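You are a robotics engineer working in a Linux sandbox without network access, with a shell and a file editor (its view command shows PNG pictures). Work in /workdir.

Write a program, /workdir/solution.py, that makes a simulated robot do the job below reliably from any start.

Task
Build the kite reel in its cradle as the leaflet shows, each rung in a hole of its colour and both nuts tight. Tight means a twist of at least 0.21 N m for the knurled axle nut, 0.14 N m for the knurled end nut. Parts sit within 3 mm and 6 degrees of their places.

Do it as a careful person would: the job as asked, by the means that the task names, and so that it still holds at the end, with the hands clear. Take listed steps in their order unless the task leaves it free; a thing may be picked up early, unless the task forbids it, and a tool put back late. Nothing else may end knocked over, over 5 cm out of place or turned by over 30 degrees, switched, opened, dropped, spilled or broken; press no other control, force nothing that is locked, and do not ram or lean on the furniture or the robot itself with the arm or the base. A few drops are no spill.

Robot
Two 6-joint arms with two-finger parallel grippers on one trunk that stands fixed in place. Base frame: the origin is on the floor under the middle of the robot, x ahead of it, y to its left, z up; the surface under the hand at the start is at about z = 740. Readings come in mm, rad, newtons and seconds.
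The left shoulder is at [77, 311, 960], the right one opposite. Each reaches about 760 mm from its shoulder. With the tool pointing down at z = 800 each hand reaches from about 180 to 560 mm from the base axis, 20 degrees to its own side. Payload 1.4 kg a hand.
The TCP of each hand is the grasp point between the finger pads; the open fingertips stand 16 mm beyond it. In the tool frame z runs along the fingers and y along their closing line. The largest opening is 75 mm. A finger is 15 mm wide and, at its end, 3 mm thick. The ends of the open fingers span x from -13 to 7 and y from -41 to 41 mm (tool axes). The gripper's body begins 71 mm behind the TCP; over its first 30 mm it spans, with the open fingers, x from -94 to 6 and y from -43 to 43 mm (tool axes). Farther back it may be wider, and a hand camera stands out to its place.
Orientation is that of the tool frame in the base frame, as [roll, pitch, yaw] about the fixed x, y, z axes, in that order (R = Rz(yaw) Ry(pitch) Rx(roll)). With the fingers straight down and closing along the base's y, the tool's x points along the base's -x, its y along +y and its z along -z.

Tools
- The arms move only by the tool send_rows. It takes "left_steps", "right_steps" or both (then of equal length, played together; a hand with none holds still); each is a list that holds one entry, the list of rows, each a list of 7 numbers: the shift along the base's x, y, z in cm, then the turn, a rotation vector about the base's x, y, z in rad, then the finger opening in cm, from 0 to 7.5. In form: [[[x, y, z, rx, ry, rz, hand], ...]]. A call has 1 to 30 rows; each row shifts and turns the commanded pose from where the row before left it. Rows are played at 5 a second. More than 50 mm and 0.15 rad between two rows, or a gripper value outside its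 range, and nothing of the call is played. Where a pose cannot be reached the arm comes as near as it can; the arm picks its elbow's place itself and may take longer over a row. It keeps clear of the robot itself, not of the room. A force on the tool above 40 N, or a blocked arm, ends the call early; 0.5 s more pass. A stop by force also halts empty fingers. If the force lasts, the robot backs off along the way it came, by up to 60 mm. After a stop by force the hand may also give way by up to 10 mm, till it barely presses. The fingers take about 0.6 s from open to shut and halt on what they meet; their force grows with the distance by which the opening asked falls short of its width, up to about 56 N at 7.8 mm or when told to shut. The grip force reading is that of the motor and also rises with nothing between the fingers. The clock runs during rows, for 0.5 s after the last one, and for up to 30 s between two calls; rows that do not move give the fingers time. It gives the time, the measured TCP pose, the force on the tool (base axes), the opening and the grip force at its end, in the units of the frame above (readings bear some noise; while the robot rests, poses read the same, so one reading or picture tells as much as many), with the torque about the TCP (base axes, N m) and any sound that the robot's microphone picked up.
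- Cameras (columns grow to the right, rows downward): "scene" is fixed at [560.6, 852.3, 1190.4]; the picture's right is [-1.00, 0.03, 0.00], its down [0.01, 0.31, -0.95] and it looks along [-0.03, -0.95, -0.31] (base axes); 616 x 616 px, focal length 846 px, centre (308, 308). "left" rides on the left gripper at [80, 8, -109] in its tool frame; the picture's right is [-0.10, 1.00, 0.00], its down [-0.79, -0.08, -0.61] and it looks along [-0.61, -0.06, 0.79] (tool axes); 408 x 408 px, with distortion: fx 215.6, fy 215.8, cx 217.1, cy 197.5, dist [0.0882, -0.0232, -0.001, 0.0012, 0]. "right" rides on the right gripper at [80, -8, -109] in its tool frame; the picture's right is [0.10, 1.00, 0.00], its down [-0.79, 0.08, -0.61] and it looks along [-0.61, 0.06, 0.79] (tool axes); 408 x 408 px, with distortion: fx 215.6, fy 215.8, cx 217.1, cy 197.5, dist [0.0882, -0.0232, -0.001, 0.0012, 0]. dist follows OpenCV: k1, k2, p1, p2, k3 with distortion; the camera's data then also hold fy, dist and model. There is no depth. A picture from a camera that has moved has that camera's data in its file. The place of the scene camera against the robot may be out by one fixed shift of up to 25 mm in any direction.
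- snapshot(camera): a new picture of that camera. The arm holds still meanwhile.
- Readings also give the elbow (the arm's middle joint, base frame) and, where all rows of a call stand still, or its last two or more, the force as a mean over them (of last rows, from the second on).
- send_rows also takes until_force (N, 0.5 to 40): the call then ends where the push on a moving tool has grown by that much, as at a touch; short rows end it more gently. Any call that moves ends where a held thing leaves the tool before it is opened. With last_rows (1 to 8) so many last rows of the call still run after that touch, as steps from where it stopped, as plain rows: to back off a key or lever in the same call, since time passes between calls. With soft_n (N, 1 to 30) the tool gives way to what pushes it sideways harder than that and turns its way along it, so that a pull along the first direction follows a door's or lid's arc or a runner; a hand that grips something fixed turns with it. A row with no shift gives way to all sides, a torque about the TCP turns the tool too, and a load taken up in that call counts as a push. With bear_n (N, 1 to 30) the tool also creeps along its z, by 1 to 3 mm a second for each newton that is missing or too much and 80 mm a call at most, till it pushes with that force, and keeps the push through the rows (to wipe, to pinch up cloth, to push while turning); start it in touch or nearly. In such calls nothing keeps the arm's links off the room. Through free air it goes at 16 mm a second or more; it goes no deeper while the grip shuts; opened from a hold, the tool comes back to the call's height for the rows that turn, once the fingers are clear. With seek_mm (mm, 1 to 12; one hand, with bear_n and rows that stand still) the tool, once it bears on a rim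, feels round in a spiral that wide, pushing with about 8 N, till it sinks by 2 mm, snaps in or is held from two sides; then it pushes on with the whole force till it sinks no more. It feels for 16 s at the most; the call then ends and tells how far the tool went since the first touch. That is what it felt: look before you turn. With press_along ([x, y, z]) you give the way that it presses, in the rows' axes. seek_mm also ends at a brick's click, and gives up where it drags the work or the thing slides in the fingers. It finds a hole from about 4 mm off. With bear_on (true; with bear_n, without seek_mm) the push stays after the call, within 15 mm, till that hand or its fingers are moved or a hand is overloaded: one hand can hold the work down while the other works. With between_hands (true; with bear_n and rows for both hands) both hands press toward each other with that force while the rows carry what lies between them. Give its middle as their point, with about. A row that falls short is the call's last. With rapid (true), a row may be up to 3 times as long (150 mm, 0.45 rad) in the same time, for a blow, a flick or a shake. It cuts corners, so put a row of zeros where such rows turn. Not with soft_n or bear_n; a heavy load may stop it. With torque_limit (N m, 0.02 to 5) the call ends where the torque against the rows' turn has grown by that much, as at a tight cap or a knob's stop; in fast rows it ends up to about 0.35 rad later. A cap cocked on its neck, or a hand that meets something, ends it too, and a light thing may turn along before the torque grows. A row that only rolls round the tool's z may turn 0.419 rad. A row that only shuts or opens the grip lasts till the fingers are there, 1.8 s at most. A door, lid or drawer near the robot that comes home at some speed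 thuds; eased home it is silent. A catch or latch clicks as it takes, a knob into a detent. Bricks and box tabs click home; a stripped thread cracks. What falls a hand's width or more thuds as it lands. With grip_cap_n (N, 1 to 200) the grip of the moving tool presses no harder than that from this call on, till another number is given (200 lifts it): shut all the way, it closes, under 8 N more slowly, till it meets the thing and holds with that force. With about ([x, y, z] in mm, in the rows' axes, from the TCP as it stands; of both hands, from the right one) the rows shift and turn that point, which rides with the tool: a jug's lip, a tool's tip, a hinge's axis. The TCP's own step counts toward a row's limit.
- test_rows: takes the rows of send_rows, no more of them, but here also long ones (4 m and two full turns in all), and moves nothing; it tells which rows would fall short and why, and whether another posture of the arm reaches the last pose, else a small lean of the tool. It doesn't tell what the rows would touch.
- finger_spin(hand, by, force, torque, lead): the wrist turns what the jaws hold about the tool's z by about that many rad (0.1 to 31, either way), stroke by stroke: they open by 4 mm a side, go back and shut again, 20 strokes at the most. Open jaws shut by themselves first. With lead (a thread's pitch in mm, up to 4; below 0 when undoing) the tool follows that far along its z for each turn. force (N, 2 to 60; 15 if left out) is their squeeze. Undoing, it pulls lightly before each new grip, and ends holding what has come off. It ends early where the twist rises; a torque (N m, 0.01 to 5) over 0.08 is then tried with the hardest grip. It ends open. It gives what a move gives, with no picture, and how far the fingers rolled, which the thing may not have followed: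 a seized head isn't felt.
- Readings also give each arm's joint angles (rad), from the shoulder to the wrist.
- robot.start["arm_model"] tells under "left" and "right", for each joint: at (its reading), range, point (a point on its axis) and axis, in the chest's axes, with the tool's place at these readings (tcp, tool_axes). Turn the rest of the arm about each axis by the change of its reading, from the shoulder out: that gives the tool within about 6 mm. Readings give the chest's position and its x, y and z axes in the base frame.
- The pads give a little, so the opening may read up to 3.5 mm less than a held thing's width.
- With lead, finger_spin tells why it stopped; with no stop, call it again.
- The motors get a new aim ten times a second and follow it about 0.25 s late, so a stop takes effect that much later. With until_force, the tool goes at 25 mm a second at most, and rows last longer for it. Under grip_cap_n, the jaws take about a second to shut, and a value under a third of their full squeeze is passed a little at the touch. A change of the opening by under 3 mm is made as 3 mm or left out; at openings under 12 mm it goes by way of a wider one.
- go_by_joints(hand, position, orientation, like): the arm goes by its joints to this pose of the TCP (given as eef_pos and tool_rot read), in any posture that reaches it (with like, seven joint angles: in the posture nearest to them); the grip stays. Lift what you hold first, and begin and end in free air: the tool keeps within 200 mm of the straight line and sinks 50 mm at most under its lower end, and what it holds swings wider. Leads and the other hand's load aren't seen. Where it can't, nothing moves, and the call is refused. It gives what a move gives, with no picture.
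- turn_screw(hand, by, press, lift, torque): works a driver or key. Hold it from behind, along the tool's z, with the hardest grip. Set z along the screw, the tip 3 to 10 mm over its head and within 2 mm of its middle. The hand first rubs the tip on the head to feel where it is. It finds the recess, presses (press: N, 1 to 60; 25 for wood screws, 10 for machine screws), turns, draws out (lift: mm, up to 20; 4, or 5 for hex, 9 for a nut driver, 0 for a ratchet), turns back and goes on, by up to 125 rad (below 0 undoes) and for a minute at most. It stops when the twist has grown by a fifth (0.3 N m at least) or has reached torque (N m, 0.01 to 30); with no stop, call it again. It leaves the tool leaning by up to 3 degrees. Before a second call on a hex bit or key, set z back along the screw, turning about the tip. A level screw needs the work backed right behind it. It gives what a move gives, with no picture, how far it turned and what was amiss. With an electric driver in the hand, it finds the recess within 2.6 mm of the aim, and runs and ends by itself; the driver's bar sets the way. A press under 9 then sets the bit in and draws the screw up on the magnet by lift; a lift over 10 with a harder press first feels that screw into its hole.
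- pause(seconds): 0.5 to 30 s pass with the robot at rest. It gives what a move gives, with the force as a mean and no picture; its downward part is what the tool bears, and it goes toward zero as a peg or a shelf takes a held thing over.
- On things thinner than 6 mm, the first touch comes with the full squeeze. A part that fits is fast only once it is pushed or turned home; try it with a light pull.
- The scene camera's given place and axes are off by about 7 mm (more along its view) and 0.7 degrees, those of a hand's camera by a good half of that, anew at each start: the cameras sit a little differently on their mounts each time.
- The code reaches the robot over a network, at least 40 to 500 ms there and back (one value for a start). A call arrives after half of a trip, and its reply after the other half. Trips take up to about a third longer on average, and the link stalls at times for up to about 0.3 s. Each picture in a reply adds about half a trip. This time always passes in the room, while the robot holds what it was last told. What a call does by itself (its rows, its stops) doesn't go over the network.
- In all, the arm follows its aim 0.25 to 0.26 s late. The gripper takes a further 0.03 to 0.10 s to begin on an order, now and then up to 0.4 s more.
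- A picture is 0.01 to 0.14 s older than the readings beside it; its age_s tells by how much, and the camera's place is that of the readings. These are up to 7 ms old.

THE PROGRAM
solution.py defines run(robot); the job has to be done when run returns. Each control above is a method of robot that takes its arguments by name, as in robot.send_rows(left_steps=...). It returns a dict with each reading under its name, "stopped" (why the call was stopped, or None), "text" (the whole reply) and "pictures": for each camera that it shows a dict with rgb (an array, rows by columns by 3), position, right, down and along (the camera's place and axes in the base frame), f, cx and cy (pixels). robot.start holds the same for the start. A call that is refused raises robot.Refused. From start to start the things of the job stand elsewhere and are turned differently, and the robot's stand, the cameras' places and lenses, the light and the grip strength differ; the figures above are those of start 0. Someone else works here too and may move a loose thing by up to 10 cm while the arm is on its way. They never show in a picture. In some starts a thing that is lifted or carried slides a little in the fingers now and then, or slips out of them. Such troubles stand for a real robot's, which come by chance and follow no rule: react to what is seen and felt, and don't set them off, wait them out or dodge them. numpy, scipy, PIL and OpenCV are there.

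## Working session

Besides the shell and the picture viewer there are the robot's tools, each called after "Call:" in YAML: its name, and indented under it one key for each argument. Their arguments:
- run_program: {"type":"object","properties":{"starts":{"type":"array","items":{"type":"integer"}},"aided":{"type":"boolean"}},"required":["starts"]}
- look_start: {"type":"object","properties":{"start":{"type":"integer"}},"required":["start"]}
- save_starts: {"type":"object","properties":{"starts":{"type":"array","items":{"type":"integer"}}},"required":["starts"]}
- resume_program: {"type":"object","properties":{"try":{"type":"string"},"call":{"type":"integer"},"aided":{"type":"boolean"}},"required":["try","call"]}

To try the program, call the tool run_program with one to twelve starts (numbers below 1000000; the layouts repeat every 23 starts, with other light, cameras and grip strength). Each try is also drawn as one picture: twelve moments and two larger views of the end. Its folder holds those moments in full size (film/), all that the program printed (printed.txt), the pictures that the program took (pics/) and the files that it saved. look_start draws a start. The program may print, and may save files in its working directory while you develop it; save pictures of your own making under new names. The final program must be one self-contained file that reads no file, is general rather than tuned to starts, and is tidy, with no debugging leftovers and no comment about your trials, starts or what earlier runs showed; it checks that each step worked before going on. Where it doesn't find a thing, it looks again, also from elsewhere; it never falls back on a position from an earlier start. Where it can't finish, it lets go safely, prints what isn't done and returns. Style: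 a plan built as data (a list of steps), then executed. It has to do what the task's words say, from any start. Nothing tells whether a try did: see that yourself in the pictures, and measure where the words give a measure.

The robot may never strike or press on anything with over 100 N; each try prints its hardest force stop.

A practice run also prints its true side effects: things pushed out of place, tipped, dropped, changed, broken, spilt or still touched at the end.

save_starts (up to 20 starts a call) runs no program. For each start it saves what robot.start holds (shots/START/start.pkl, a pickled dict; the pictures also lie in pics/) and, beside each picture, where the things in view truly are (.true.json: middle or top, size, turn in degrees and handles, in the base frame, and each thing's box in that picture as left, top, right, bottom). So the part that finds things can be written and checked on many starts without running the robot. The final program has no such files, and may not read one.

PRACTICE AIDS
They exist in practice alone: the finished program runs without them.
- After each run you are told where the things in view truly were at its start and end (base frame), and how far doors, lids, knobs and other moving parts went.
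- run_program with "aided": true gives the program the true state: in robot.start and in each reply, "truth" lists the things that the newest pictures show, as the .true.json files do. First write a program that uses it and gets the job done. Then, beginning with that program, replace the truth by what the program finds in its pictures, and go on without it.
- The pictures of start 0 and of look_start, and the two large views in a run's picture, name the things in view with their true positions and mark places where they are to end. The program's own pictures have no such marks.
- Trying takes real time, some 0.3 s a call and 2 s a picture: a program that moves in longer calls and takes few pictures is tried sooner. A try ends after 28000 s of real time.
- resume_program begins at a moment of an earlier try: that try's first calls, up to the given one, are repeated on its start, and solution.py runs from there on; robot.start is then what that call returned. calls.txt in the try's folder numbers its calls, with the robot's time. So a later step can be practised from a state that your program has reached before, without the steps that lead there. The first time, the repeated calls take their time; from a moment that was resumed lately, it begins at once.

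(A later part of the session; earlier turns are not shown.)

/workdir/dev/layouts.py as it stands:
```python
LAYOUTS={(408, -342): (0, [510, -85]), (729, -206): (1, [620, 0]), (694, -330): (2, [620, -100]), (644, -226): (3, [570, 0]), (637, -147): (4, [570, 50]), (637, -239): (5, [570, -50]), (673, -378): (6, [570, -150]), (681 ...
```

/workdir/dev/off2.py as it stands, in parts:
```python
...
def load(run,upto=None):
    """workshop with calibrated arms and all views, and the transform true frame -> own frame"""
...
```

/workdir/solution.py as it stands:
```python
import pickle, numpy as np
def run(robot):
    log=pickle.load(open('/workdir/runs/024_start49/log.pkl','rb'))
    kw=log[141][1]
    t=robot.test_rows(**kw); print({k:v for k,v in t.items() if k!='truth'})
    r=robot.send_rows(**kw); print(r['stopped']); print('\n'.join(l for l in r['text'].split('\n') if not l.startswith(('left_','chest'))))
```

```bash
cd /workdir; cat src/80*.py src/90*.py dev/harness.py dev/fake.py dev/synth.py dev/state.py
```

```text
# ----------------------------------------------------------------------------
# The plan
# ----------------------------------------------------------------------------
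@dataclass
class Fit:
    """Puts a part on the axle or into a hole, its middle at that height over the bottom cheek."""
    kind: Kind
    height: float
    hole: int = None

    def __str__(self):
        return f"fit the {self.kind.name}" + ("" if self.hole is None else f" in hole {self.hole}")

    def seat(self, disc):
        foot = DISC_TOP + self.height - self.kind.height / 2
        if self.hole is not None:
            return Seat(disc @ shift(HOLES[self.hole] + [0, 0, self.height]), [DISC_TOP - foot], RINGS)
        snags = [level - foot for level in (AXLE_TOP, AXLE_SHOULDER, PIN_TOP) if level > foot + 4 and (level != PIN_TOP or self.kind is CHEEK)]
        return Seat(disc @ shift(0, 0, self.height), snags or [AXLE_TOP - foot], SLEEVED_AXLE if foot > AXLE_TOP - 20 else AXLE)

    def do(self, shop):
        parts = [part for part in shop.parts if part.kind is self.kind and not part.fitted]
        if not parts:
            raise Lost(f"no {self.kind.name} is to be seen")
        seat = self.seat(shop.disc)
        choice = choose(shop, parts, seat, shop.arms)
        if choice.arm is None:
            raise Trouble(f"no arm can bring the {self.kind.name} to its place")
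        arm, part = choice.arm, choice.part
        shop.park(shop.other(arm))
        take(shop, choice)
        try:
            put(shop, arm, seat)
            part.fitted = sits(shop, part, [each.look() for each in shop.arms if each is arm or seat.marks is not RINGS])
        except Lost as trouble:
            print(f"Looking for it, as {trouble}.")
            part.pose = seat.pose
        shop.park(shop.other(arm))
        shop.park(arm)
        part.fitted = part.fitted or sits(shop, part, shop.inspect(place(seat.pose)), sure=0.36)
        if not part.fitted:
            raise Lost(f"the {self.kind.name} does not sit in its place")


@dataclass
class Tighten:
    """Turns a nut down its thread to about that height, till it takes that twist from fingers with that squeeze."""
    kind: Kind
    height: float
    pitch: float
    twist: float
    squeeze: float

    def __str__(self):
        return f"tighten the {self.kind.name}"

    def do(self, shop):
        nut = next(part for part in shop.parts if part.kind is self.kind)
        tight = tighten(shop, nut, self)
        for arm in shop.arms:
            shop.park(arm)
        if not tight:
            raise Trouble(f"the {self.kind.name} does not get tight")


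def make_plan(disc):
    """The leaflet's steps. The far holes come first, as the hand has to pass over the near ones."""
    holes = np.argsort(-carry(disc, HOLES)[:, 0])
    return [
        Fit(HUB, 25.0),
        *(Fit(RUNGS[HOLE_COLOURS[hole]], 24.3, hole) for hole in holes),
        Fit(CHEEK, 61.0),
        Fit(STEEL, 74.3),
        Fit(AXLE_NUT, 90.3),
        Tighten(AXLE_NUT, 83.3, pitch=1.25, twist=0.26, squeeze=50),
        Fit(GUARD, 92.8),
        Fit(SLEEVE, 130.3),
        Fit(NYLON, 167.3),
        Fit(END_NUT, 186.3),
        Tighten(END_NUT, 180.3, pitch=1.0, twist=0.18, squeeze=38),
    ]


def stand_down(shop):
    """Sets down what is held and parks both arms."""
    for arm in sorted(shop.arms, key=lambda arm: arm.load is not None):
        if arm.load:
            set_down(shop, arm)
        shop.park(arm)


def carry_out(shop, step):
    for tries_left in range(4, -1, -1):
        try:
            return step.do(shop)
        except Trouble as trouble:
            if not tries_left:
                raise
            print(f"Trying again to {step}: {trouble}.")
        stand_down(shop)
        shop.survey_again()


def run(robot):
    shop, to_do = Workshop(robot), ["find the reel and its parts"]
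    try:
        for arm in shop.arms:
            shop.park(arm)
        for arm in shop.arms:
            shop.calibrate_arm(arm)
        shop.take_stock()
        to_do = make_plan(shop.disc)
        while to_do:
            carry_out(shop, to_do[0])
            del to_do[0]
        print("The reel is built.")
    except (Trouble, robot.Refused) as trouble:
        print(f"Stopped, as {trouble}. Not done: {'; '.join(map(str, to_do))}.")
        stand_down(shop)


# ---- dev harness (not part of the final program) ----
import pickle as _pk, time as _tm, traceback as _tb, os as _os, json as _js, sys as _sys, copy as _cp, functools as _ft
_EV = []; _CK = {}; _R = [None]
class _Rec:
    def __init__(s, robot, n=0):
        s._r = robot; s.start = robot.start; s.Refused = robot.Refused; s.log = {n: ('start', {}, s.strip(robot.start))}; s.n = n
    def strip(s, rep):
        d = {k: v for k, v in rep.items() if k != 'text' or rep.get('stopped') or 'icrophone' in v or 'ound' in v}
        if 'pictures' in d: d['pictures'] = {c: dict(p, rgb=cv2.imencode('.png', np.asarray(p['rgb']))[1]) for c, p in d['pictures'].items()}
        return d
    def __getattr__(s, name):
        if name.startswith('__'): raise AttributeError(name)
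        def call(**kw):
            rep = getattr(s._r, name)(**kw); s.n += 1
            s.log[s.n] = (name, kw, s.strip(rep))
            if 'text' in s.log[s.n][2]: _ev('text', text=rep['text'])
            return rep
        return call
def _ev(what, **kw): _EV.append(dict(kw, what=what, n=_R[0].n))
def _name(drums):
    return 'rings' if drums is RINGS else 'axle' if drums is AXLE else next((k.name for k in KIT if k.drums is drums), '?')
def _wrap(owner, name, after):
    f = owner[name] if isinstance(owner, dict) else getattr(owner, name)
    @_ft.wraps(f)
    def g(*a, **k):
        n0 = _R[0].n if _R[0] else 0
        try: r = f(*a, **k)
        except Exception as e:
            _ev('raise', fn=name, text=repr(e), n0=n0); raise
        after(r, n0, *a, **k); return r
    if isinstance(owner, dict): owner[name] = g
    else: setattr(owner, name, g)
def _looked(v, n0, arm): v.n = _R[0].n; _ev('view', hand=arm.hand, gap=v.gap, slack=v.slack)
_wrap(Arm, 'look', _looked)
_fit = fit_poses
def fit_poses(views, subjects, slide=6, anchored=True):
    before = [s.pose for s in subjects]; _fit(views, subjects, slide, anchored)
    if _sys._getframe(1).f_code.co_name != 'examine': _ev('fit', fn=_sys._getframe(1).f_code.co_name, views=[v.n for v in views], slide=slide, subjects=[
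        dict(name=_name(s.drums), before=b, pose=s.pose, spread=s.spread, support=s.support, score=agreement(s), screens=[(x.corners.astype('f4'), x.faces.astype('f4')) for x in s.screens]) for s, b in zip(subjects, before)])
_G = globals()
_wrap(_G, 'lower', lambda r, n0, arm, goal, snags: _ev('lower', left=r, n0=n0, goal=goal, snags=snags, hand=arm.hand))
_wrap(_G, 'work_in', lambda r, n0, *a: _ev('work_in', left=r))
_wrap(_G, 'take', lambda r, n0, shop, c: _ev('take', n0=n0, hand=c.arm.hand, name=c.part.kind.name, gap=c.arm.gap, grasp=c.arm.grasp, cost=c.cost, pose=c.part.pose, grip=c.grip))
_wrap(_G, 'sits', lambda r, n0, *a, **k: _ev('sits', ok=r))
_wrap(_G, 'is_home', lambda r, n0, *a: _ev('home', ok=r))
_wrap(_G, 'tighten', lambda r, n0, *a: _ev('tighten', ok=r, n0=n0))
_wrap(_G, 'watch', lambda r, n0, *a: _ev('watch', n0=n0))
_wrap(_G, 'put', lambda r, n0, *a: _ev('put', n0=n0))
_wrap(_G, 'set_down', lambda r, n0, *a: _ev('set_down', n0=n0))
_wrap(Workshop, 'take_stock', lambda r, n0, shop: _ev('stock', n0=n0, parts=[(p.kind.name, p.pose, p.fitted) for p in shop.parts], missing=[k.name for k in shop.missing()]))
def _state(shop):
    return dict(disc=shop.disc, bench=vars(shop.bench), parts=[(p.kind.name, p.pose, p.fitted) for p in shop.parts],
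                arms={a.hand: dict(errors=a.model.errors, wood=a.model.wood, mount=a.model.read_mount, slack=a.slack, opening=a.opening) for a in shop.arms})
def _restore(robot, st):
    shop = Workshop.__new__(Workshop); shop.arms = []; shop.views = []; shop.disc = st['disc']
    shop.bench = BenchMap.__new__(BenchMap); vars(shop.bench).update(st['bench'])
    shop.parts = [Part({k.name: k for k in KIT}[n], p, fitted=f) for n, p, f in st['parts']]
    for h in ('right', 'left'):
        a = Arm.__new__(Arm); d = st['arms'][h]; a.robot, a.hand, a.model, a.load, a.grasp, a.slack, a.opening = robot, h, ArmModel(h), None, None, d['slack'], d['opening']
        a.model.read_mount, a.model.wood = d['mount'], d['wood']; a.model.set(d['errors']); a.note(robot.start); a.sync(); shop.arms.append(a)
    return shop
_carry_out = carry_out; _CFG = {}; _PLAN = []
class _Stop(Exception): pass
def carry_out(shop, step):
    _PLAN[:] = _PLAN or [str(s) for s in make_plan(shop.disc)]; k = _PLAN.index(str(step))
    _CK[k] = (_R[0].n, _state(shop)); _ev('step', k=k, name=str(step))
    if k >= _CFG.get('until', 99): raise _Stop()
    if k in _CFG.get('skip', ()): return
    if _CFG.get('once'): 
        try: return step.do(shop)
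        except Trouble as e: print('TROUBLE', step, e); raise _Stop()
    return _carry_out(shop, step)
_run = run
def run(robot):
    _CFG.update(_js.load(open('/workdir/dev/cfg.json'))); t = _tm.process_time()
    try:
        if 'resume' in _CFG:
            n, st = _pk.load(open('/workdir/runs/%s/ckpt.pkl' % _CFG['resume'], 'rb'))[_CFG['from']]
            _R[0] = rec = _Rec(robot, n); shop = _restore(rec, st); _PLAN[:] = map(str, make_plan(_pk.load(open('/workdir/runs/%s/ckpt.pkl' % _CFG['resume'], 'rb'))[0][1]['disc']))
            if 'exec' in _CFG: exec(open(_CFG['exec']).read(), dict(_G, shop=shop, robot=rec))
            for step in make_plan(_pk.load(open('/workdir/runs/%s/ckpt.pkl' % _CFG['resume'], 'rb'))[0][1]['disc'])[_CFG['from']:]: carry_out(shop, step)
        else:
            _R[0] = rec = _Rec(robot); _run(rec)
    except _Stop: pass
    except Exception: print(_tb.format_exc()[-900:])
    print('calls', rec.n, 'cpu %.0f' % (_tm.process_time() - t), 'last step', max(_CK, default=None))
    _pk.dump(rec.log, open('log.pkl', 'wb')); _pk.dump(_EV, open('ev.pkl', 'wb')); _pk.dump(_CK, open('ckpt.pkl', 'wb'))
# ideal robot without pictures: runs the handling code's control flow offline
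__name__='x'; exec(open('/workdir/dev/ev.py').read())
H=open('/workdir/dev/harness.py').read(); exec(H[H.index('def _restore'):H.index('_carry_out = carry_out')])
class Bot:
    Refused=ValueError
    def __init__(s,rep):
        s.start=rep; s.P={}; s.gap={}; s.t=0; s.n=0; s.width=None; s.sweeps=0
        for h in SIDE:
            T=shift(rep[h+'_eef_pos']); T[:3,:3]=Rotation.from_euler('xyz',rep[h+'_tool_rot']).as_matrix(); s.P[h]=T; s.gap[h]=rep[h+'_finger_gap']
    def send_rows(s,**k):
        stopped=None
        for h in SIDE:
            rows=k.get(h+'_steps',[[]])[0]; assert len(rows)<=30
            for r in rows:
                assert norm(r[:3])<=5 and norm(r[3:6])<=0.15 and 0<=r[6]<=7.5,r
                s.P[h][:3,3]+=10*np.array(r[:3]); s.P[h][:3,:3]=Rotation.from_rotvec(r[3:6]).as_matrix()@s.P[h][:3,:3]; s.gap[h]=r[6]*10 or s.width or 0
            s.t+=0.2*len(rows)
        s.t+=0.8; s.n+=1
        if 'torque_limit' in k:
            s.sweeps+=1; stopped='torque' if s.sweeps%24 in(22,23) else None
        d=dict(stopped=stopped)
        for h in SIDE: d.update({h+'_eef_pos':place(s.P[h]).tolist(),h+'_tool_rot':Rotation.from_matrix(s.P[h][:3,:3]).as_euler('xyz'),h+'_finger_gap':s.gap[h],h+'_finger_force':0,h+'_moment':[0,0,0]})
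        return d
class V:
    own_hand=[]
def look(arm): bot.pics+=1; return V()
Arm.look=look
def fit_poses(views,subjects,slide=6,anchored=True):
    for s in subjects: s.support=np.array([[100,0.8]]*len(views))
_take=take
def take(shop,c):
    bot.width=c.part.kind.width; _take(shop,c)
_let=let_go
def let_go(arm,pose): bot.width=None; return _let(arm,pose)
_tighten=tighten
def tighten(shop,nut,th):
    bot.width=nut.kind.width; bot.sweeps=0; r=_tighten(shop,nut,th); bot.width=None; return r
def dry(name,steps=None):
    global bot
    r=Run(name); n,st=r.ck[0]
    while 'left_eef_pos' not in r.log[n][2]: n-=1
    bot=Bot(r.log[n][2]); bot.pics=0; shop=_restore(bot,st); out=[]
    for k,step in enumerate(make_plan(shop.disc)):
        t,n=bot.t,bot.n
        try: step.do(shop); out.append('%d:%.0fs/%d'%(k,bot.t-t,bot.n-n))
        except Trouble as e:
            out.append('%d:!%s'%(k,e))
            for a in shop.arms: a.load=None
            if isinstance(step,Fit):
                p=next(p for p in shop.parts if p.kind is step.kind and not p.fitted); p.fitted=True; p.pose=step.seat(shop.disc).pose
    print(name,r.start%23,' '.join(out),'total %.0f s %d calls %d pics'%(bot.t,bot.n,bot.pics)); return shop
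if len(sys.argv)>1:
    for name in sys.argv[1:]: dry(name)
import sys; exec(open('/workdir/dev/state.py').read())
_R=Run('024_start51')
def synth(lay,dx=0.0):
    n,st=_R.ck[0]
    while 'left_eef_pos' not in _R.log[n][2]: n-=1
    shop=_restore(Fake(_R.log[n][2]),st)
    for a in shop.arms:
        e=ArmModel.EXPECTED.copy(); e[6]=dx; e[3]+=rad(dx/4); a.model.set(e); a.read=a.model.read_tool(a.posture(-SIDE[a.hand]*PARKED[0],*PARKED[1:])); a.sync()
    xy=[v[1] for v in LAYOUTS.values() if v[0]==lay][0]; shop.disc=shift(xy[0],xy[1],DISC_TOP)@turn(Z,rad(-45) if lay==0 else 0)
    T={}
    for c in ['scene','left','right']:
        for t in json.load(open(f'/workdir/shots/{lay}/pics/000_{c}.true.json'))['things']: T[(t['name'],tuple(t['centre']))]=dict(t,name=TN.get(t['name'],t['name']))
    T=list(T.values()); M=shop.bench; M.ours=0*M.ours; M.theirs=0*M.theirs; M.reel=place(shop.disc); M.cradle=np.abs(carry(inverse(shop.disc),GRID)[...,:2]).max(-1)<CRADLE_HALF
    F={}
    for nm,(x0,x1,y0,y1) in{'finger guard':(-143,38,-45,37),'steel washer':(-26,174,-40,38),'rung':(-91,95,-53,51)}.items():
        U=[t for t in T if nm in t['name']]; F[nm]=shift(np.mean([t['centre'] for t in U],0))@turn(Z,rad(U[0]['yaw'])); L=carry(inverse(F[nm]),GRID)
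        M.ours[(L[...,0]>x0)&(L[...,0]<x1)&(L[...,1]>y0)&(L[...,1]<y1)]=1
    shop.parts=[]
    for t in T:
        P=shift(t['centre'])@turn(Z,rad(t['yaw']))
        if t['tilt']:
            L=place(inverse(F['steel washer'])@P); d=np.array([np.clip(L[0],-16,164),np.clip(L[1],-28,28)]); a=np.arctan2(*(L[:2]-d)[::-1])+yaw_of(F['steel washer'])
            P=shift(t['centre'])@turn(Z,a)@turn(Y,rad(t['tilt']))
        shop.parts.append(Part(KN[t['name']],P))
    bare=(GRID[...,0]>345)&(GRID[...,1]>-440)&(GRID[...,1]<xy[1]+400)&((GRID[...,0]<xy[0]+175)|(GRID[...,1]>xy[1]+130))&(M.ours==0)&~M.cradle
    M.bare=bare; M.room=CELL*cv2.distanceTransform(bare.astype(np.uint8),cv2.DIST_L2,5)
    return shop
def advance(shop,kind):
    """seats all parts that come before that kind"""
    for st in make_plan(shop.disc):
        if isinstance(st,Fit):
            p=next(p for p in shop.parts if p.kind is st.kind and not p.fitted)
            if st.kind is kind: return p,st.seat(shop.disc)
            p.pose=st.seat(shop.disc).pose; p.fitted=True
# restores the workshop of a logged run at a call number, with the load in hand
__name__='x'; _argv=sys.argv if 'sys' in dir() else None
exec(open('/workdir/dev/ev.py').read())
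H=open('/workdir/dev/harness.py').read(); exec(H[H.index('def _restore'):H.index('_carry_out = carry_out')])
def state(name,n):
    r=Run(name); k=max(k for k in r.ck if r.ck[k][0]<=n); m=n
    while 'left_eef_pos' not in r.log[m][2]: m-=1
    shop=_restore(Fake(r.log[m][2]),r.ck[k][1])
    T=[e for e in r.ev if e['what']=='take' and r.ck[k][0]<=e['n']<=n]
    if T:
        e=T[-1]; a=[a for a in shop.arms if a.hand==e['hand']][0]
        a.load=min((p for p in shop.parts if p.kind.name==e['name']),key=lambda p:norm(place(p.pose)-place(e['pose']))); a.grasp=e['grasp']
    return r,shop,make_plan(r.disc)[k]
def surveys(name):
    """yields (run, shop with the survey's views and fitted parts, event) for each take_stock of a run"""
    r=Run(name); prev=0
    for e in r.ev:
        if e['what'] in('raise','step'): prev=e['n']
        if e['what']=='stock':
            ks=[k for k in r.ck if r.ck[k][0]<=e['n0']]; k=max(ks) if ks else 0; m=e['n']
            while 'left_eef_pos' not in r.log[m][2]: m-=1
            shop=_restore(Fake(r.log[m][2]),r.ck[k][1])
            for a in shop.arms: a.model=r.model[a.hand]
            shop.views=[r.view(n) for n in r.vinfo if prev<n<=e['n0']]
            shop.parts=[Part(KN[n],p,f) for n,p,f in e['parts']]
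            yield r,shop,e
def true_start(r):
    T={}
    for c in ['scene','left','right']:
        for t in json.load(open(f'/workdir/shots/{r.start%23}/pics/000_{c}.true.json'))['things']: T[(t['name'],tuple(t['centre']))]=dict(t,name=TN.get(t['name'],t['name']),at=carry(r.G,np.array([t['centre']],float))[0])
    return list(T.values())
ALL=[d.split('/')[-2] for d in sorted(glob.glob('/workdir/runs/02[14]*/ev.pkl'))]
```

```bash
cd /workdir; cat dev/brief.py; python dev/brief.py 024 2>&1 | cut -c1-900 | head -120; cat /tmp/t.py; cat dev/ev.py
```

```text
__name__='x'; exec(open('/workdir/dev/ev.py').read())
def brief(name):
    r=Run(name); out=[]
    for e in r.ev:
        w=e['what']
        if w=='step': out.append(' %d:'%e['k']); looks=set()
        elif not out: continue
        elif w=='take': out.append(e['hand'][0])
        elif w=='fit' and e['fn']=='locate_load' and e['views'][0] not in looks: looks.add(e['views'][0]); out.append('.')
        elif w=='lower' and e['left']>1.1: out.append('%d'%round(e['left'])+',')
        elif w=='home': out.append('' if e['ok'] else 'X')
        elif w=='sits': out.append('' if e['ok'] else '[NOSIT]')
        elif w=='raise': out.append('[%s@%d]'%(e['fn'],e['n']))
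        elif w=='stock': out.append('[stock]')
    print(name[4:],'L%d'%(r.start%23),''.join(out))
for pat in sys.argv[1:]:
    for d in sorted(glob.glob('/workdir/runs/%s*/ev.pkl'%pat)): brief(d.split('/')[-2])
start39 L16  0:l. 1:r.5,. 2:r.5,. 3:l... 4:l.. 5:l.. 6:l.4,. 7:l.. 8:l.5,. 9:r.36,31,16,8,3, 10:r. 11:r. 12: 13:l..84,3, 14:r. 15:r..12,11,11,X..13,12,13,X.12,13,13,X..13,12,12,X..13,13,13,X..13,14,13,X.12,13,13,X[put@668][set_down@669][set_down@669]
start41 L18  0:l..181,188,193,X...99,86,50,18,2, 1:r.. 2:r.. 3:l.10,. 4:r.. 5:r.. 6:r.. 7:r..4,. 8:r.. 9:r[watch@381][put@381][set_down@381][set_down@381]
start44 L21  0:r.86,51,2, 1:r.5,. 2:l.. 3:r.. 4:r.. 5:r.. 6:r.. 7:[take@286][stock]r.. 8:r.4,. 9:r[watch@383][put@383][set_down@383][set_down@383]
start46 L0  0:l.80, 1:r.. 2:l.3,. 3:r.4,. 4:r.4,. 5:r.. 6:r.. 7:l.. 8:l.. 9:r. 10:[take@384][stock][take@443][stock][stock][take@557][stock]
start49 L3  0:l. 1:l..5,. 2:r.[put@150][set_down@151][set_down@151]
start51 L5  0:l.85,18,2, 1:r.. 2:l.. 3:r.4,. 4:r.. 5:r.. 6:r.4,. 7:l.3,. 8:r... 9:r. 10:r.9, 11:r.3,1, 12: 13:l.88,87, 14:l.. 15:r.. 16:r.. 17:
start53 L7  0:l.84, 1:l..[put@120][set_down@121][set_down@121]
start58 L12  0:r.176,85, 1:l..5,. 2:r.. 3:l.. 4:r.4,. 5:l.. 6:r.. 7:l... 8:l.. 9:r..35, 10:r.. 11:r.. 12: 13:l.86,87,86,X.86, 14:l.81,2, 15:r..12, 16:r... 17:
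start59 L13  0:l.. 1:r.. 2:r.5,. 3:l... 4:r.4,. 5:l.4,. 6:r.5,. 7:l.4,. 8:l.4,. 9:r..35,8,3, 10:r. 11:r.2, 12: 13:l. 14:l.. 15:r.. 16:[take@609][stock]r..4,4,4,.X.4,. 17:
start61 L15  0:r.. 1:r.. 2:r.5,. 3:l.. 4:r.. 5:l.. 6:r.. 7:l.. 8:l.. 9:r.... 10:l.52,19,8,3, 11:r.3, 12: 13:l. 14:l.2, 15:r.. 16:r... 17:
import sys; exec(open('/workdir/dev/state.py').read())
for name in sys.argv[1:]:
  for name in [d.split('/')[-2] for d in sorted(glob.glob('/workdir/runs/%s*/ev.pkl'%name))]:
    r=Run(name)
    for e in r.ev:
        if e['what']!='tighten': continue
        out=[]; last=None
        for n in range(e['n0'],e['n']+1):
            nm,kw,rep=r.log[n]
            if nm!='send_rows': continue
            h=[k for k in kw if 'steps' in k][0][:-6]
            if 'torque_limit' in kw:
                rows=np.array(kw[h+'_steps'][0]); a=Rotation.from_euler('xyz',last[h+'_tool_rot']); b=Rotation.from_euler('xyz',rep[h+'_tool_rot'])
                out.append('%d/%d%s:%.2f>%.2f f%d'%(-np.degrees((b*a.inv()).as_rotvec()[2]),-np.degrees(rows[:,5].sum()),'S' if rep['stopped'] else '',last[h+'_moment'][2],rep[h+'_moment'][2],rep[h+'_finger_force']))
            last=rep
        print(name[4:],h,e['ok'],len(out),' '.join(out[:2]),'...',' | '.join(out[-6:]))
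import glob,pickle,sys,time,os,json
for f in sorted(glob.glob('/workdir/src/[0-9]*.py')): exec(compile(open(f).read(),f,'exec'))
np.set_printoptions(linewidth=220,suppress=True,precision=1)
from PIL import Image, ImageDraw
exec(open('/workdir/dev/layouts.py').read())
KN={k.name:k for k in KIT}
TN={'knurled axle nut':'axle nut','knurled end nut':'end nut'}
class Fake:
    def __init__(s,start): s.start=start
class Run:
    def __init__(s,name):
        d=glob.glob(f'/workdir/runs/{name}*')[0]; s.name=os.path.basename(d); s.start=int(s.name.split('start')[1].split('_')[0])
        s.log=pickle.load(open(d+'/log.pkl','rb')); s.ev=pickle.load(open(d+'/ev.pkl','rb')); s.ck=pickle.load(open(d+'/ckpt.pkl','rb'))
        s.st=s.ck[min(s.ck)][1]; s.disc=s.st['disc']; s.model={}
        for h,a in s.st['arms'].items():
            m=s.model[h]=ArmModel(h); m.read_mount,m.wood=a['mount'],a['wood']; m.set(a['errors'])
        s.vinfo={e['n']:e for e in s.ev if e['what']=='view'}
        lay=s.start%23; xy=[v[1] for v in LAYOUTS.values() if v[0]==lay][0]
        t=shift(xy[0],xy[1],DISC_TOP)@turn(Z,rad(-45) if lay==0 else 0); t=t@turn(Z,np.round(rotation_between(t,s.disc)[2]/(np.pi/2))*np.pi/2)
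        s.G=s.disc@inverse(t)
    def view(s,n):
        i=s.vinfo[n]; p=dict(s.log[n][2]['pictures'][i['hand']]); p['rgb']=cv2.imdecode(p['rgb'],1)
        v=View(p,s.model[i['hand']],i['hand'],i['gap'],i['slack']); v.rgb=p['rgb']; v.n=n; v.truth=s.log[n][2].get('truth') or []; return v
    def truth(s,ns,name,near):
        T=[t for n in ns for t in s.log[n][2].get('truth') or [] if TN.get(t['name'],t['name'])==name]
        if not T: return None
        t=min(T,key=lambda t:norm(carry(s.G,np.array([t['centre']],float))[0]-near)); return dict(t,at=carry(s.G,np.array([t['centre']],float))[0])
    def subjects(s,e,after=False):
        return [Subject({'rings':RINGS,'axle':AXLE,'?':SLEEVED_AXLE}.get(u['name']) or KN[u['name']].drums,u['pose' if after else 'before'],u['spread'] if np.ndim(u['spread'])==2 else np.diag(u['spread']),[Solid(c,f.astype(float)) for c,f in u['screens']]) for u in e['subjects']]
    def tool(s,n,h):
        while h+'_eef_pos' not in s.log[n][2]: n-=1
        r=s.log[n][2]; T=shift(r[h+'_eef_pos']); T[:3,:3]=Rotation.from_euler('xyz',r[h+'_tool_rot']).as_matrix(); m=s.model[h]; return m.tool(m.true_joints(T))
    def crops(s,e,half=60,size=300,subjects=None):
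        S=subjects or s.subjects(e,True); ims=[]
        for n in e['views']:
            v=s.view(n); marks=[(v.project(carry(u.pose,Trace(v,u.drums,u.pose,[*u.screens,*(b for o in S if o is not u for b in o.solids)]).points)),c) for u,c in zip(S,[(255,0,255),(0,255,255)])]
            ims.append(crop(v,v.project(place(S[0].pose)-[0,0,10]),half,marks,size,'%s %d'%(s.name[9:],n)))
        return ims
def crop(v,centre,half,marks=(),size=300,label='',gamma=0.75):
    c=np.round(centre).astype(int); k=size/(2*half)
    im=Image.fromarray(v.rgb).crop((c[0]-half,c[1]-half,c[0]+half,c[1]+half)).resize((size,size),Image.BICUBIC).point(lambda x:int(255*(x/255)**gamma)); d=ImageDraw.Draw(im)
    for P,col in marks:
        for p in (np.reshape(P,(-1,2))+0.5-c+half)*k: d.rectangle([p[0]-.5,p[1]-.5,p[0]+.5,p[1]+.5],fill=col)
    d.text((2,2),label,fill=(255,255,0)); return im
def sheet(ims,cols,out='/tmp/m.png'):
    w,h=ims[0].size; S=Image.new('RGB',(w*cols,h*((len(ims)+cols-1)//cols)))
    for i,m in enumerate(ims): S.paste(m,(w*(i%cols),h*(i//cols)))
    S.save(out)
def f1(v): return '('+','.join('%.1f'%x for x in v)+')'
def show(r,k0=0,k1=99,detail=True):
    k=-1; line=''
    for e in r.ev:
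        w=e['what']
        if w=='step':
            k=e['k']
            if line: print(line)
            line='%d@%d %s:'%(k,e['n'],e['name'].replace('fit the ','')) if k0<=k<=k1 else ''
        if not k0<=k<=k1: continue
        if w=='fit':
            u=e['subjects'][0]; t=r.truth(e['views'],u['name'],place(u['pose']))
            if e['fn'] in('line_up','locate_load'):
                m=e['subjects'][1]; loc=place(inverse(m['pose'])@u['pose']@shift(0,0,-KN[u['name']].height/2))[:2]
                tgt=HOLES[norm(HOLES[:,:2]-loc,axis=1).argmin(),:2] if m['name']=='rings' else 0
                line+=' L%.2f/%.2f m%.1f t%.0f'%(u['score'],m['score'],norm(loc-tgt),np.degrees(tilt_of(u['pose'])))+('/%d'%t['tilt'] if t else '')+(' e'+f1(place(u['pose'])-t['at']) if t and detail else '')
            else: line+=' %s%.2f'%(e['fn'][0].upper(),u['score'])+(f1(place(u['pose'])-t['at']) if t and detail else '')+(' dz%.1f t%.0f'%(u['pose'][2,3]-u['before'][2,3],np.degrees(tilt_of(u['pose']))) if e['fn']=='sits' else '')
        elif w=='take': line+=' |%s gap%.1f|'%(e['hand'][0],e['gap'])
        elif w=='lower': line+=' v%.1f'%e['left']
        elif w=='home': line+=' HOME' if e['ok'] else ' nothome'
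        elif w=='sits': line+='' if e['ok'] else ' NOTSIT'
        elif w=='work_in': line+=' W%.1f'%e['left']
        elif w=='raise': line+=' !!%s@%d:%s'%(e['fn'],e['n'],e['text'][:70])
        elif w=='text': line+=' TEXT@%d[%s]'%(e['n'],' '.join(l for l in e['text'].split('\n') if 'ound' in l or 'icrophone' in l or 'stopped' in l)[:110])
        elif w=='stock': line+=' STOCK@%d%s'%(e['n'],e['missing'])
        elif w in('set_down','drag'): line+=' %s@%d'%(w.upper(),e['n'])
    if line: print(line)
if __name__=='__main__':
    a=sys.argv; show(Run(a[1]),int(a[2]) if len(a)>2 else 0,int(a[3]) if len(a)>3 else 99,len(a)<=4)
```

```bash
cd /workdir; cp -r src /tmp/src_now; python - <<'E'
import glob,pickle
for n in ['39','41','44','46','49','53']:
    d=glob.glob(f'runs/024_start{n}*')[0]
    ev=pickle.load(open(d+'/ev.pkl','rb'))
    print(n,[(e['fn'],e['n'],e['text'][:110]) for e in ev if e['what']=='raise'])
E
python /tmp/t.py 024 2>&1 | cut -c1-420; python dev/ev.py 024_start39 15 15 | cut -c1-2500
```

```text
39 [('put', 668, "Trouble('the nylon washer does not go in')"), ('set_down', 669, "Trouble('there is no room to set the nylon washer down')"), ('set_down', 669, "Trouble('there is no room to set the nylon washer down')")]
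41 [('watch', 381, "Trouble('the left camera finds no place to watch from')"), ('put', 381, "Trouble('the left camera finds no place to watch from')"), ('set_down', 381, "Trouble('there is no room to set the top cheek down')"), ('set_down', 381, "Trouble('there is no room to set the top cheek down')")]
44 [('take', 286, "Lost('the green rung is no longer where it was')"), ('watch', 383, "Trouble('the left camera finds no place to watch from')"), ('put', 383, "Trouble('the left camera finds no place to watch from')"), ('set_down', 383, "Trouble('there is no room to set the top cheek down')"), ('set_down', 383, "Trouble('there is no room to set the top cheek down')")]
46 [('take', 384, "Lost('the steel washer is no longer where it was')"), ('take', 443, "Lost('the fingers did not close on the steel washer')"), ('take', 557, "Lost('the steel washer is no longer where it was')")]
49 [('put', 150, "Stopped('the right arm was stopped in row 4 (right hand): the force on the tool passed its limit at 40 N (the "), ('set_down', 151, "Trouble('there is no room to set the green rung down')"), ('set_down', 151, "Trouble('there is no room to set the green rung down')")]
53 [('put', 120, "Trouble('the left arm cannot reach that far')"), ('set_down', 121, "Trouble('there is no room to set the red rung down')"), ('set_down', 121, "Trouble('there is no room to set the red rung down')")]
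start39 left True 22 104/104:-0.03>0.09 f51 104/104:0.01>0.05 f50 ... 104/104:0.02>0.06 f51 | 104/104:-0.05>0.07 f51 | 104/104:-0.01>0.07 f50 | 104/104:0.00>0.07 f50 | 93/104S:-0.05>-0.08 f50 | 6/104S:0.04>-0.04 f51
start51 right True 22 104/105:-0.01>0.07 f53 105/105:0.04>0.08 f53 ... 104/105:0.04>0.05 f53 | 104/105:0.01>0.02 f54 | 104/105:-0.03>0.05 f54 | 104/105:0.03>0.11 f54 | 96/105S:-0.01>-0.03 f54 | 9/105S:0.02>-0.23 f54
start51 right True 22 104/105:0.08>0.04 f34 104/105:0.05>0.06 f36 ... 104/105:-0.01>0.08 f34 | 104/105:0.01>0.06 f34 | 104/105:0.00>0.01 f36 | 104/105:0.01>0.06 f35 | 82/105S:0.01>-0.07 f36 | 8/105S:0.01>-0.12 f33
start58 left True 22 104/104:0.05>0.06 f44 105/104:-0.02>0.05 f45 ... 105/104:0.07>0.01 f45 | 105/104:0.01>-0.02 f45 | 104/104:0.00>0.11 f44 | 104/104:0.06>0.04 f45 | 75/104S:0.04>-0.11 f45 | 4/104S:-0.07>-0.06 f44
start58 left True 22 104/104:-0.02>0.06 f33 104/104:-0.04>0.04 f33 ... 104/104:-0.03>0.06 f32 | 104/104:-0.06>0.06 f34 | 104/104:0.00>0.06 f34 | 105/104:-0.05>0.06 f33 | 62/104S:-0.01>-0.11 f33 | 3/104S:0.06>-0.16 f33
start59 right True 22 104/104:0.02>0.08 f45 104/104:-0.01>0.03 f46 ... 104/104:-0.03>0.06 f46 | 104/104:0.02>0.06 f45 | 104/104:-0.02>0.04 f45 | 104/104:-0.02>0.06 f45 | 83/104S:0.02>-0.05 f46 | 12/104S:0.11>-0.05 f43
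start59 right True 22 104/104:0.04>0.07 f34 103/104:0.04>0.06 f34 ... 104/104:-0.01>0.05 f33 | 104/104:0.02>0.06 f33 | 104/104:-0.02>0.06 f34 | 104/104:-0.10>0.07 f33 | 66/104S:-0.01>-0.18 f34 | 3/104S:0.00>-0.26 f35
start61 right True 23 104/104:-0.03>0.05 f45 104/104:0.00>0.04 f46 ... 12/104S:0.03>-0.06 f44 | 103/104:0.00>0.04 f47 | 103/104:-0.01>0.08 f45 | 103/104:0.03>0.04 f46 | 73/104S:0.01>-0.08 f46 | 11/104S:0.09>-0.06 f43
start61 right True 26 89/89:-0.04>0.04 f34 89/89:0.01>0.08 f34 ... 89/89:0.00>0.05 f34 | 89/89:0.06>0.08 f35 | 89/89:-0.03>0.04 f34 | 88/89:-0.02>0.13 f35 | 22/89S:0.03>-0.05 f34 | 4/89S:0.02>-0.02 f33
15@556 nylon washer: R0.61(-2.8,-0.3,0.2) R0.74(-3.9,-1.6,-0.1) |r gap20.9| L0.66/0.72 m4.5 t1/1 e(-1.5,-1.0,0.1) L0.70/0.72 m0.5 t1/1 e(-1.5,-2.1,0.3) v11.6 v11.0 v10.7 W10.7 nothome L0.31/0.73 m1.4 t5/2 e(0.5,-3.0,-4.8) L0.34/0.72 m2.6 t1/2 e(1.3,-2.1,-5.7) L0.36/0.73 m1.5 t0/2 e(0.5,-3.1,4.0) L0.30/0.72 m5.8 t1/2 e(-4.8,-6.6,-5.0) L0.39/0.72 m4.8 t4/2 e(3.8,-0.8,-5.5) L0.59/0.72 m1.9 t10/2 e(-0.4,-2.9,-0.9) L0.28/0.73 m2.1 t13/2 e(0.5,-2.7,-4.5) L0.31/0.72 m1.1 t9/2 e(0.1,-3.5,-5.0) L0.28/0.72 m4.7 t19/2 e(2.8,-1.3,-4.0) L0.52/0.75 m1.7 t1/6 e(-2.3,-1.1,-1.0) v12.8 v12.3 v12.6 W12.6 nothome L0.53/0.73 m2.1 t1/6 e(-3.0,-2.4,-1.2) v12.2 v13.2 v12.9 W12.9 nothome L0.62/0.74 m2.8 t1/6 e(-4.7,-0.7,-1.1) L0.58/0.73 m2.4 t1/6 e(-4.2,-0.8,-1.4) v12.8 v11.9 v12.1 W12.1 nothome L0.56/0.76 m3.0 t1/6 e(-4.1,-1.1,-1.1) L0.58/0.74 m1.9 t1/6 e(-3.1,-2.1,-1.2) v12.6 v12.9 v13.0 W13.0 nothome L0.64/0.73 m3.4 t1/6 e(-3.9,-0.6,-1.1) L0.62/0.75 m0.6 t1/6 e(-4.2,-0.6,-1.9) v12.5 v13.7 v12.6 W12.6 nothome L0.62/0.73 m1.3 t1/6 e(-4.1,-0.6,-1.0) v12.1 v13.2 v13.0 W13.0 nothome !!put@668:Trouble('the nylon washer does not go in') !!set_down@669:Trouble('there is no room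 to set the nylon washer down') !!set_down@669:Trouble('there is no room to set the nylon washer down')
```

```bash
cd /workdir; diff /tmp/src_024/70_grips.py src/70_grips.py | grep '^<' | head -120; cat tools/ed.py tools/build.sh
```

```text
<     cost: float = np.inf
<     arm: Arm = None
<     part: Part = None
<     grip: np.ndarray = None
<     opening: float = 0.0
< def grips(kind):
<     """The kind's grips in its own frame, each with a cost for being less liked, the cheapest first."""
<     ranked = [(i + 3 * j + k, grip_pose(kind, tilt, bite, lead)) for (i, tilt), (j, bite), (k, lead)
<               in product(enumerate(kind.tilts), enumerate(kind.bites), enumerate(kind.leads))]
< def strain(arm, chains, cloud, opening):
<     """For each chain of tool poses, how tight and awkward it is; infinite where the arm can't follow it."""
<     q, possible = arm.model.solve(chains)
<     able, cost = possible.all(-1), np.full(len(chains), np.inf)
<         room = arm.clearance(q.reshape(-1, 6), cloud, hand_solids(arm.hand, opening)).reshape(q.shape[:2])
<         cost[able] = tight + 2 * (q[..., 4] ** 2).max(1) + 0.25 / q[..., 2].min(1)
< def choose(shop, parts, seat, arms):
<     """The easiest way to take one of the parts to the seat."""
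<     kind, best = parts[0].kind, Choice()
<     clouds = {(arm, part): shop.cloud(arm, part) for arm in arms for part in parts}
<     for (rank, grip), arm in product(grips(kind), arms):
<         if rank + 2 > best.cost:
<             break
<         seating = seating_costs(arm, kind, grip, seat, clouds[arm, parts[0]])[1]
<         seating = np.tile(seating.reshape(kind.turns, -1).min(0), kind.turns)
<         for part, (narrow, spare) in product(parts, enumerate((18, 10))) if seating.min() + rank < best.cost else ():
<                 cost = rank + 2 * narrow + seating + strain(arm, way_in(part.pose @ options), clouds[arm, part], kind.width + spare)
<                 if cost.min() < best.cost:
<                     best = Choice(cost.min(), arm, part, options[cost.argmin()], kind.width + spare)
<         chains = np.stack([tools, drawn(tools, 0, -travel), drawn(tools, *HOVER)], -3)
<         cost = strain(arm, chains, shop.cloud(arm, nut), nut.kind.width + 12)
<         for count in range(4, 15, 2):
def sub(f,a,b):
    s=open(f).read(); assert s.count(a)==1,(f,a,s.count(a)); open(f,'w').write(s.replace(a,b))
def cut(f,a,b,new):
    s=open(f).read(); i=s.index(a); j=s.index(b,i) if b else len(s); open(f,'w').write(s[:i]+new+s[j:])
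#!/bin/sh
cd /workdir; cat src/[0-9]*.py > solution.py
for f in "$@"; do cat dev/$f.py >> solution.py; done
python -m pyflakes solution.py 2>/dev/null | grep -v 'imported but\|redefinition' ; python -c "compile(open('solution.py').read(),'s','exec')"; wc -l solution.py
```

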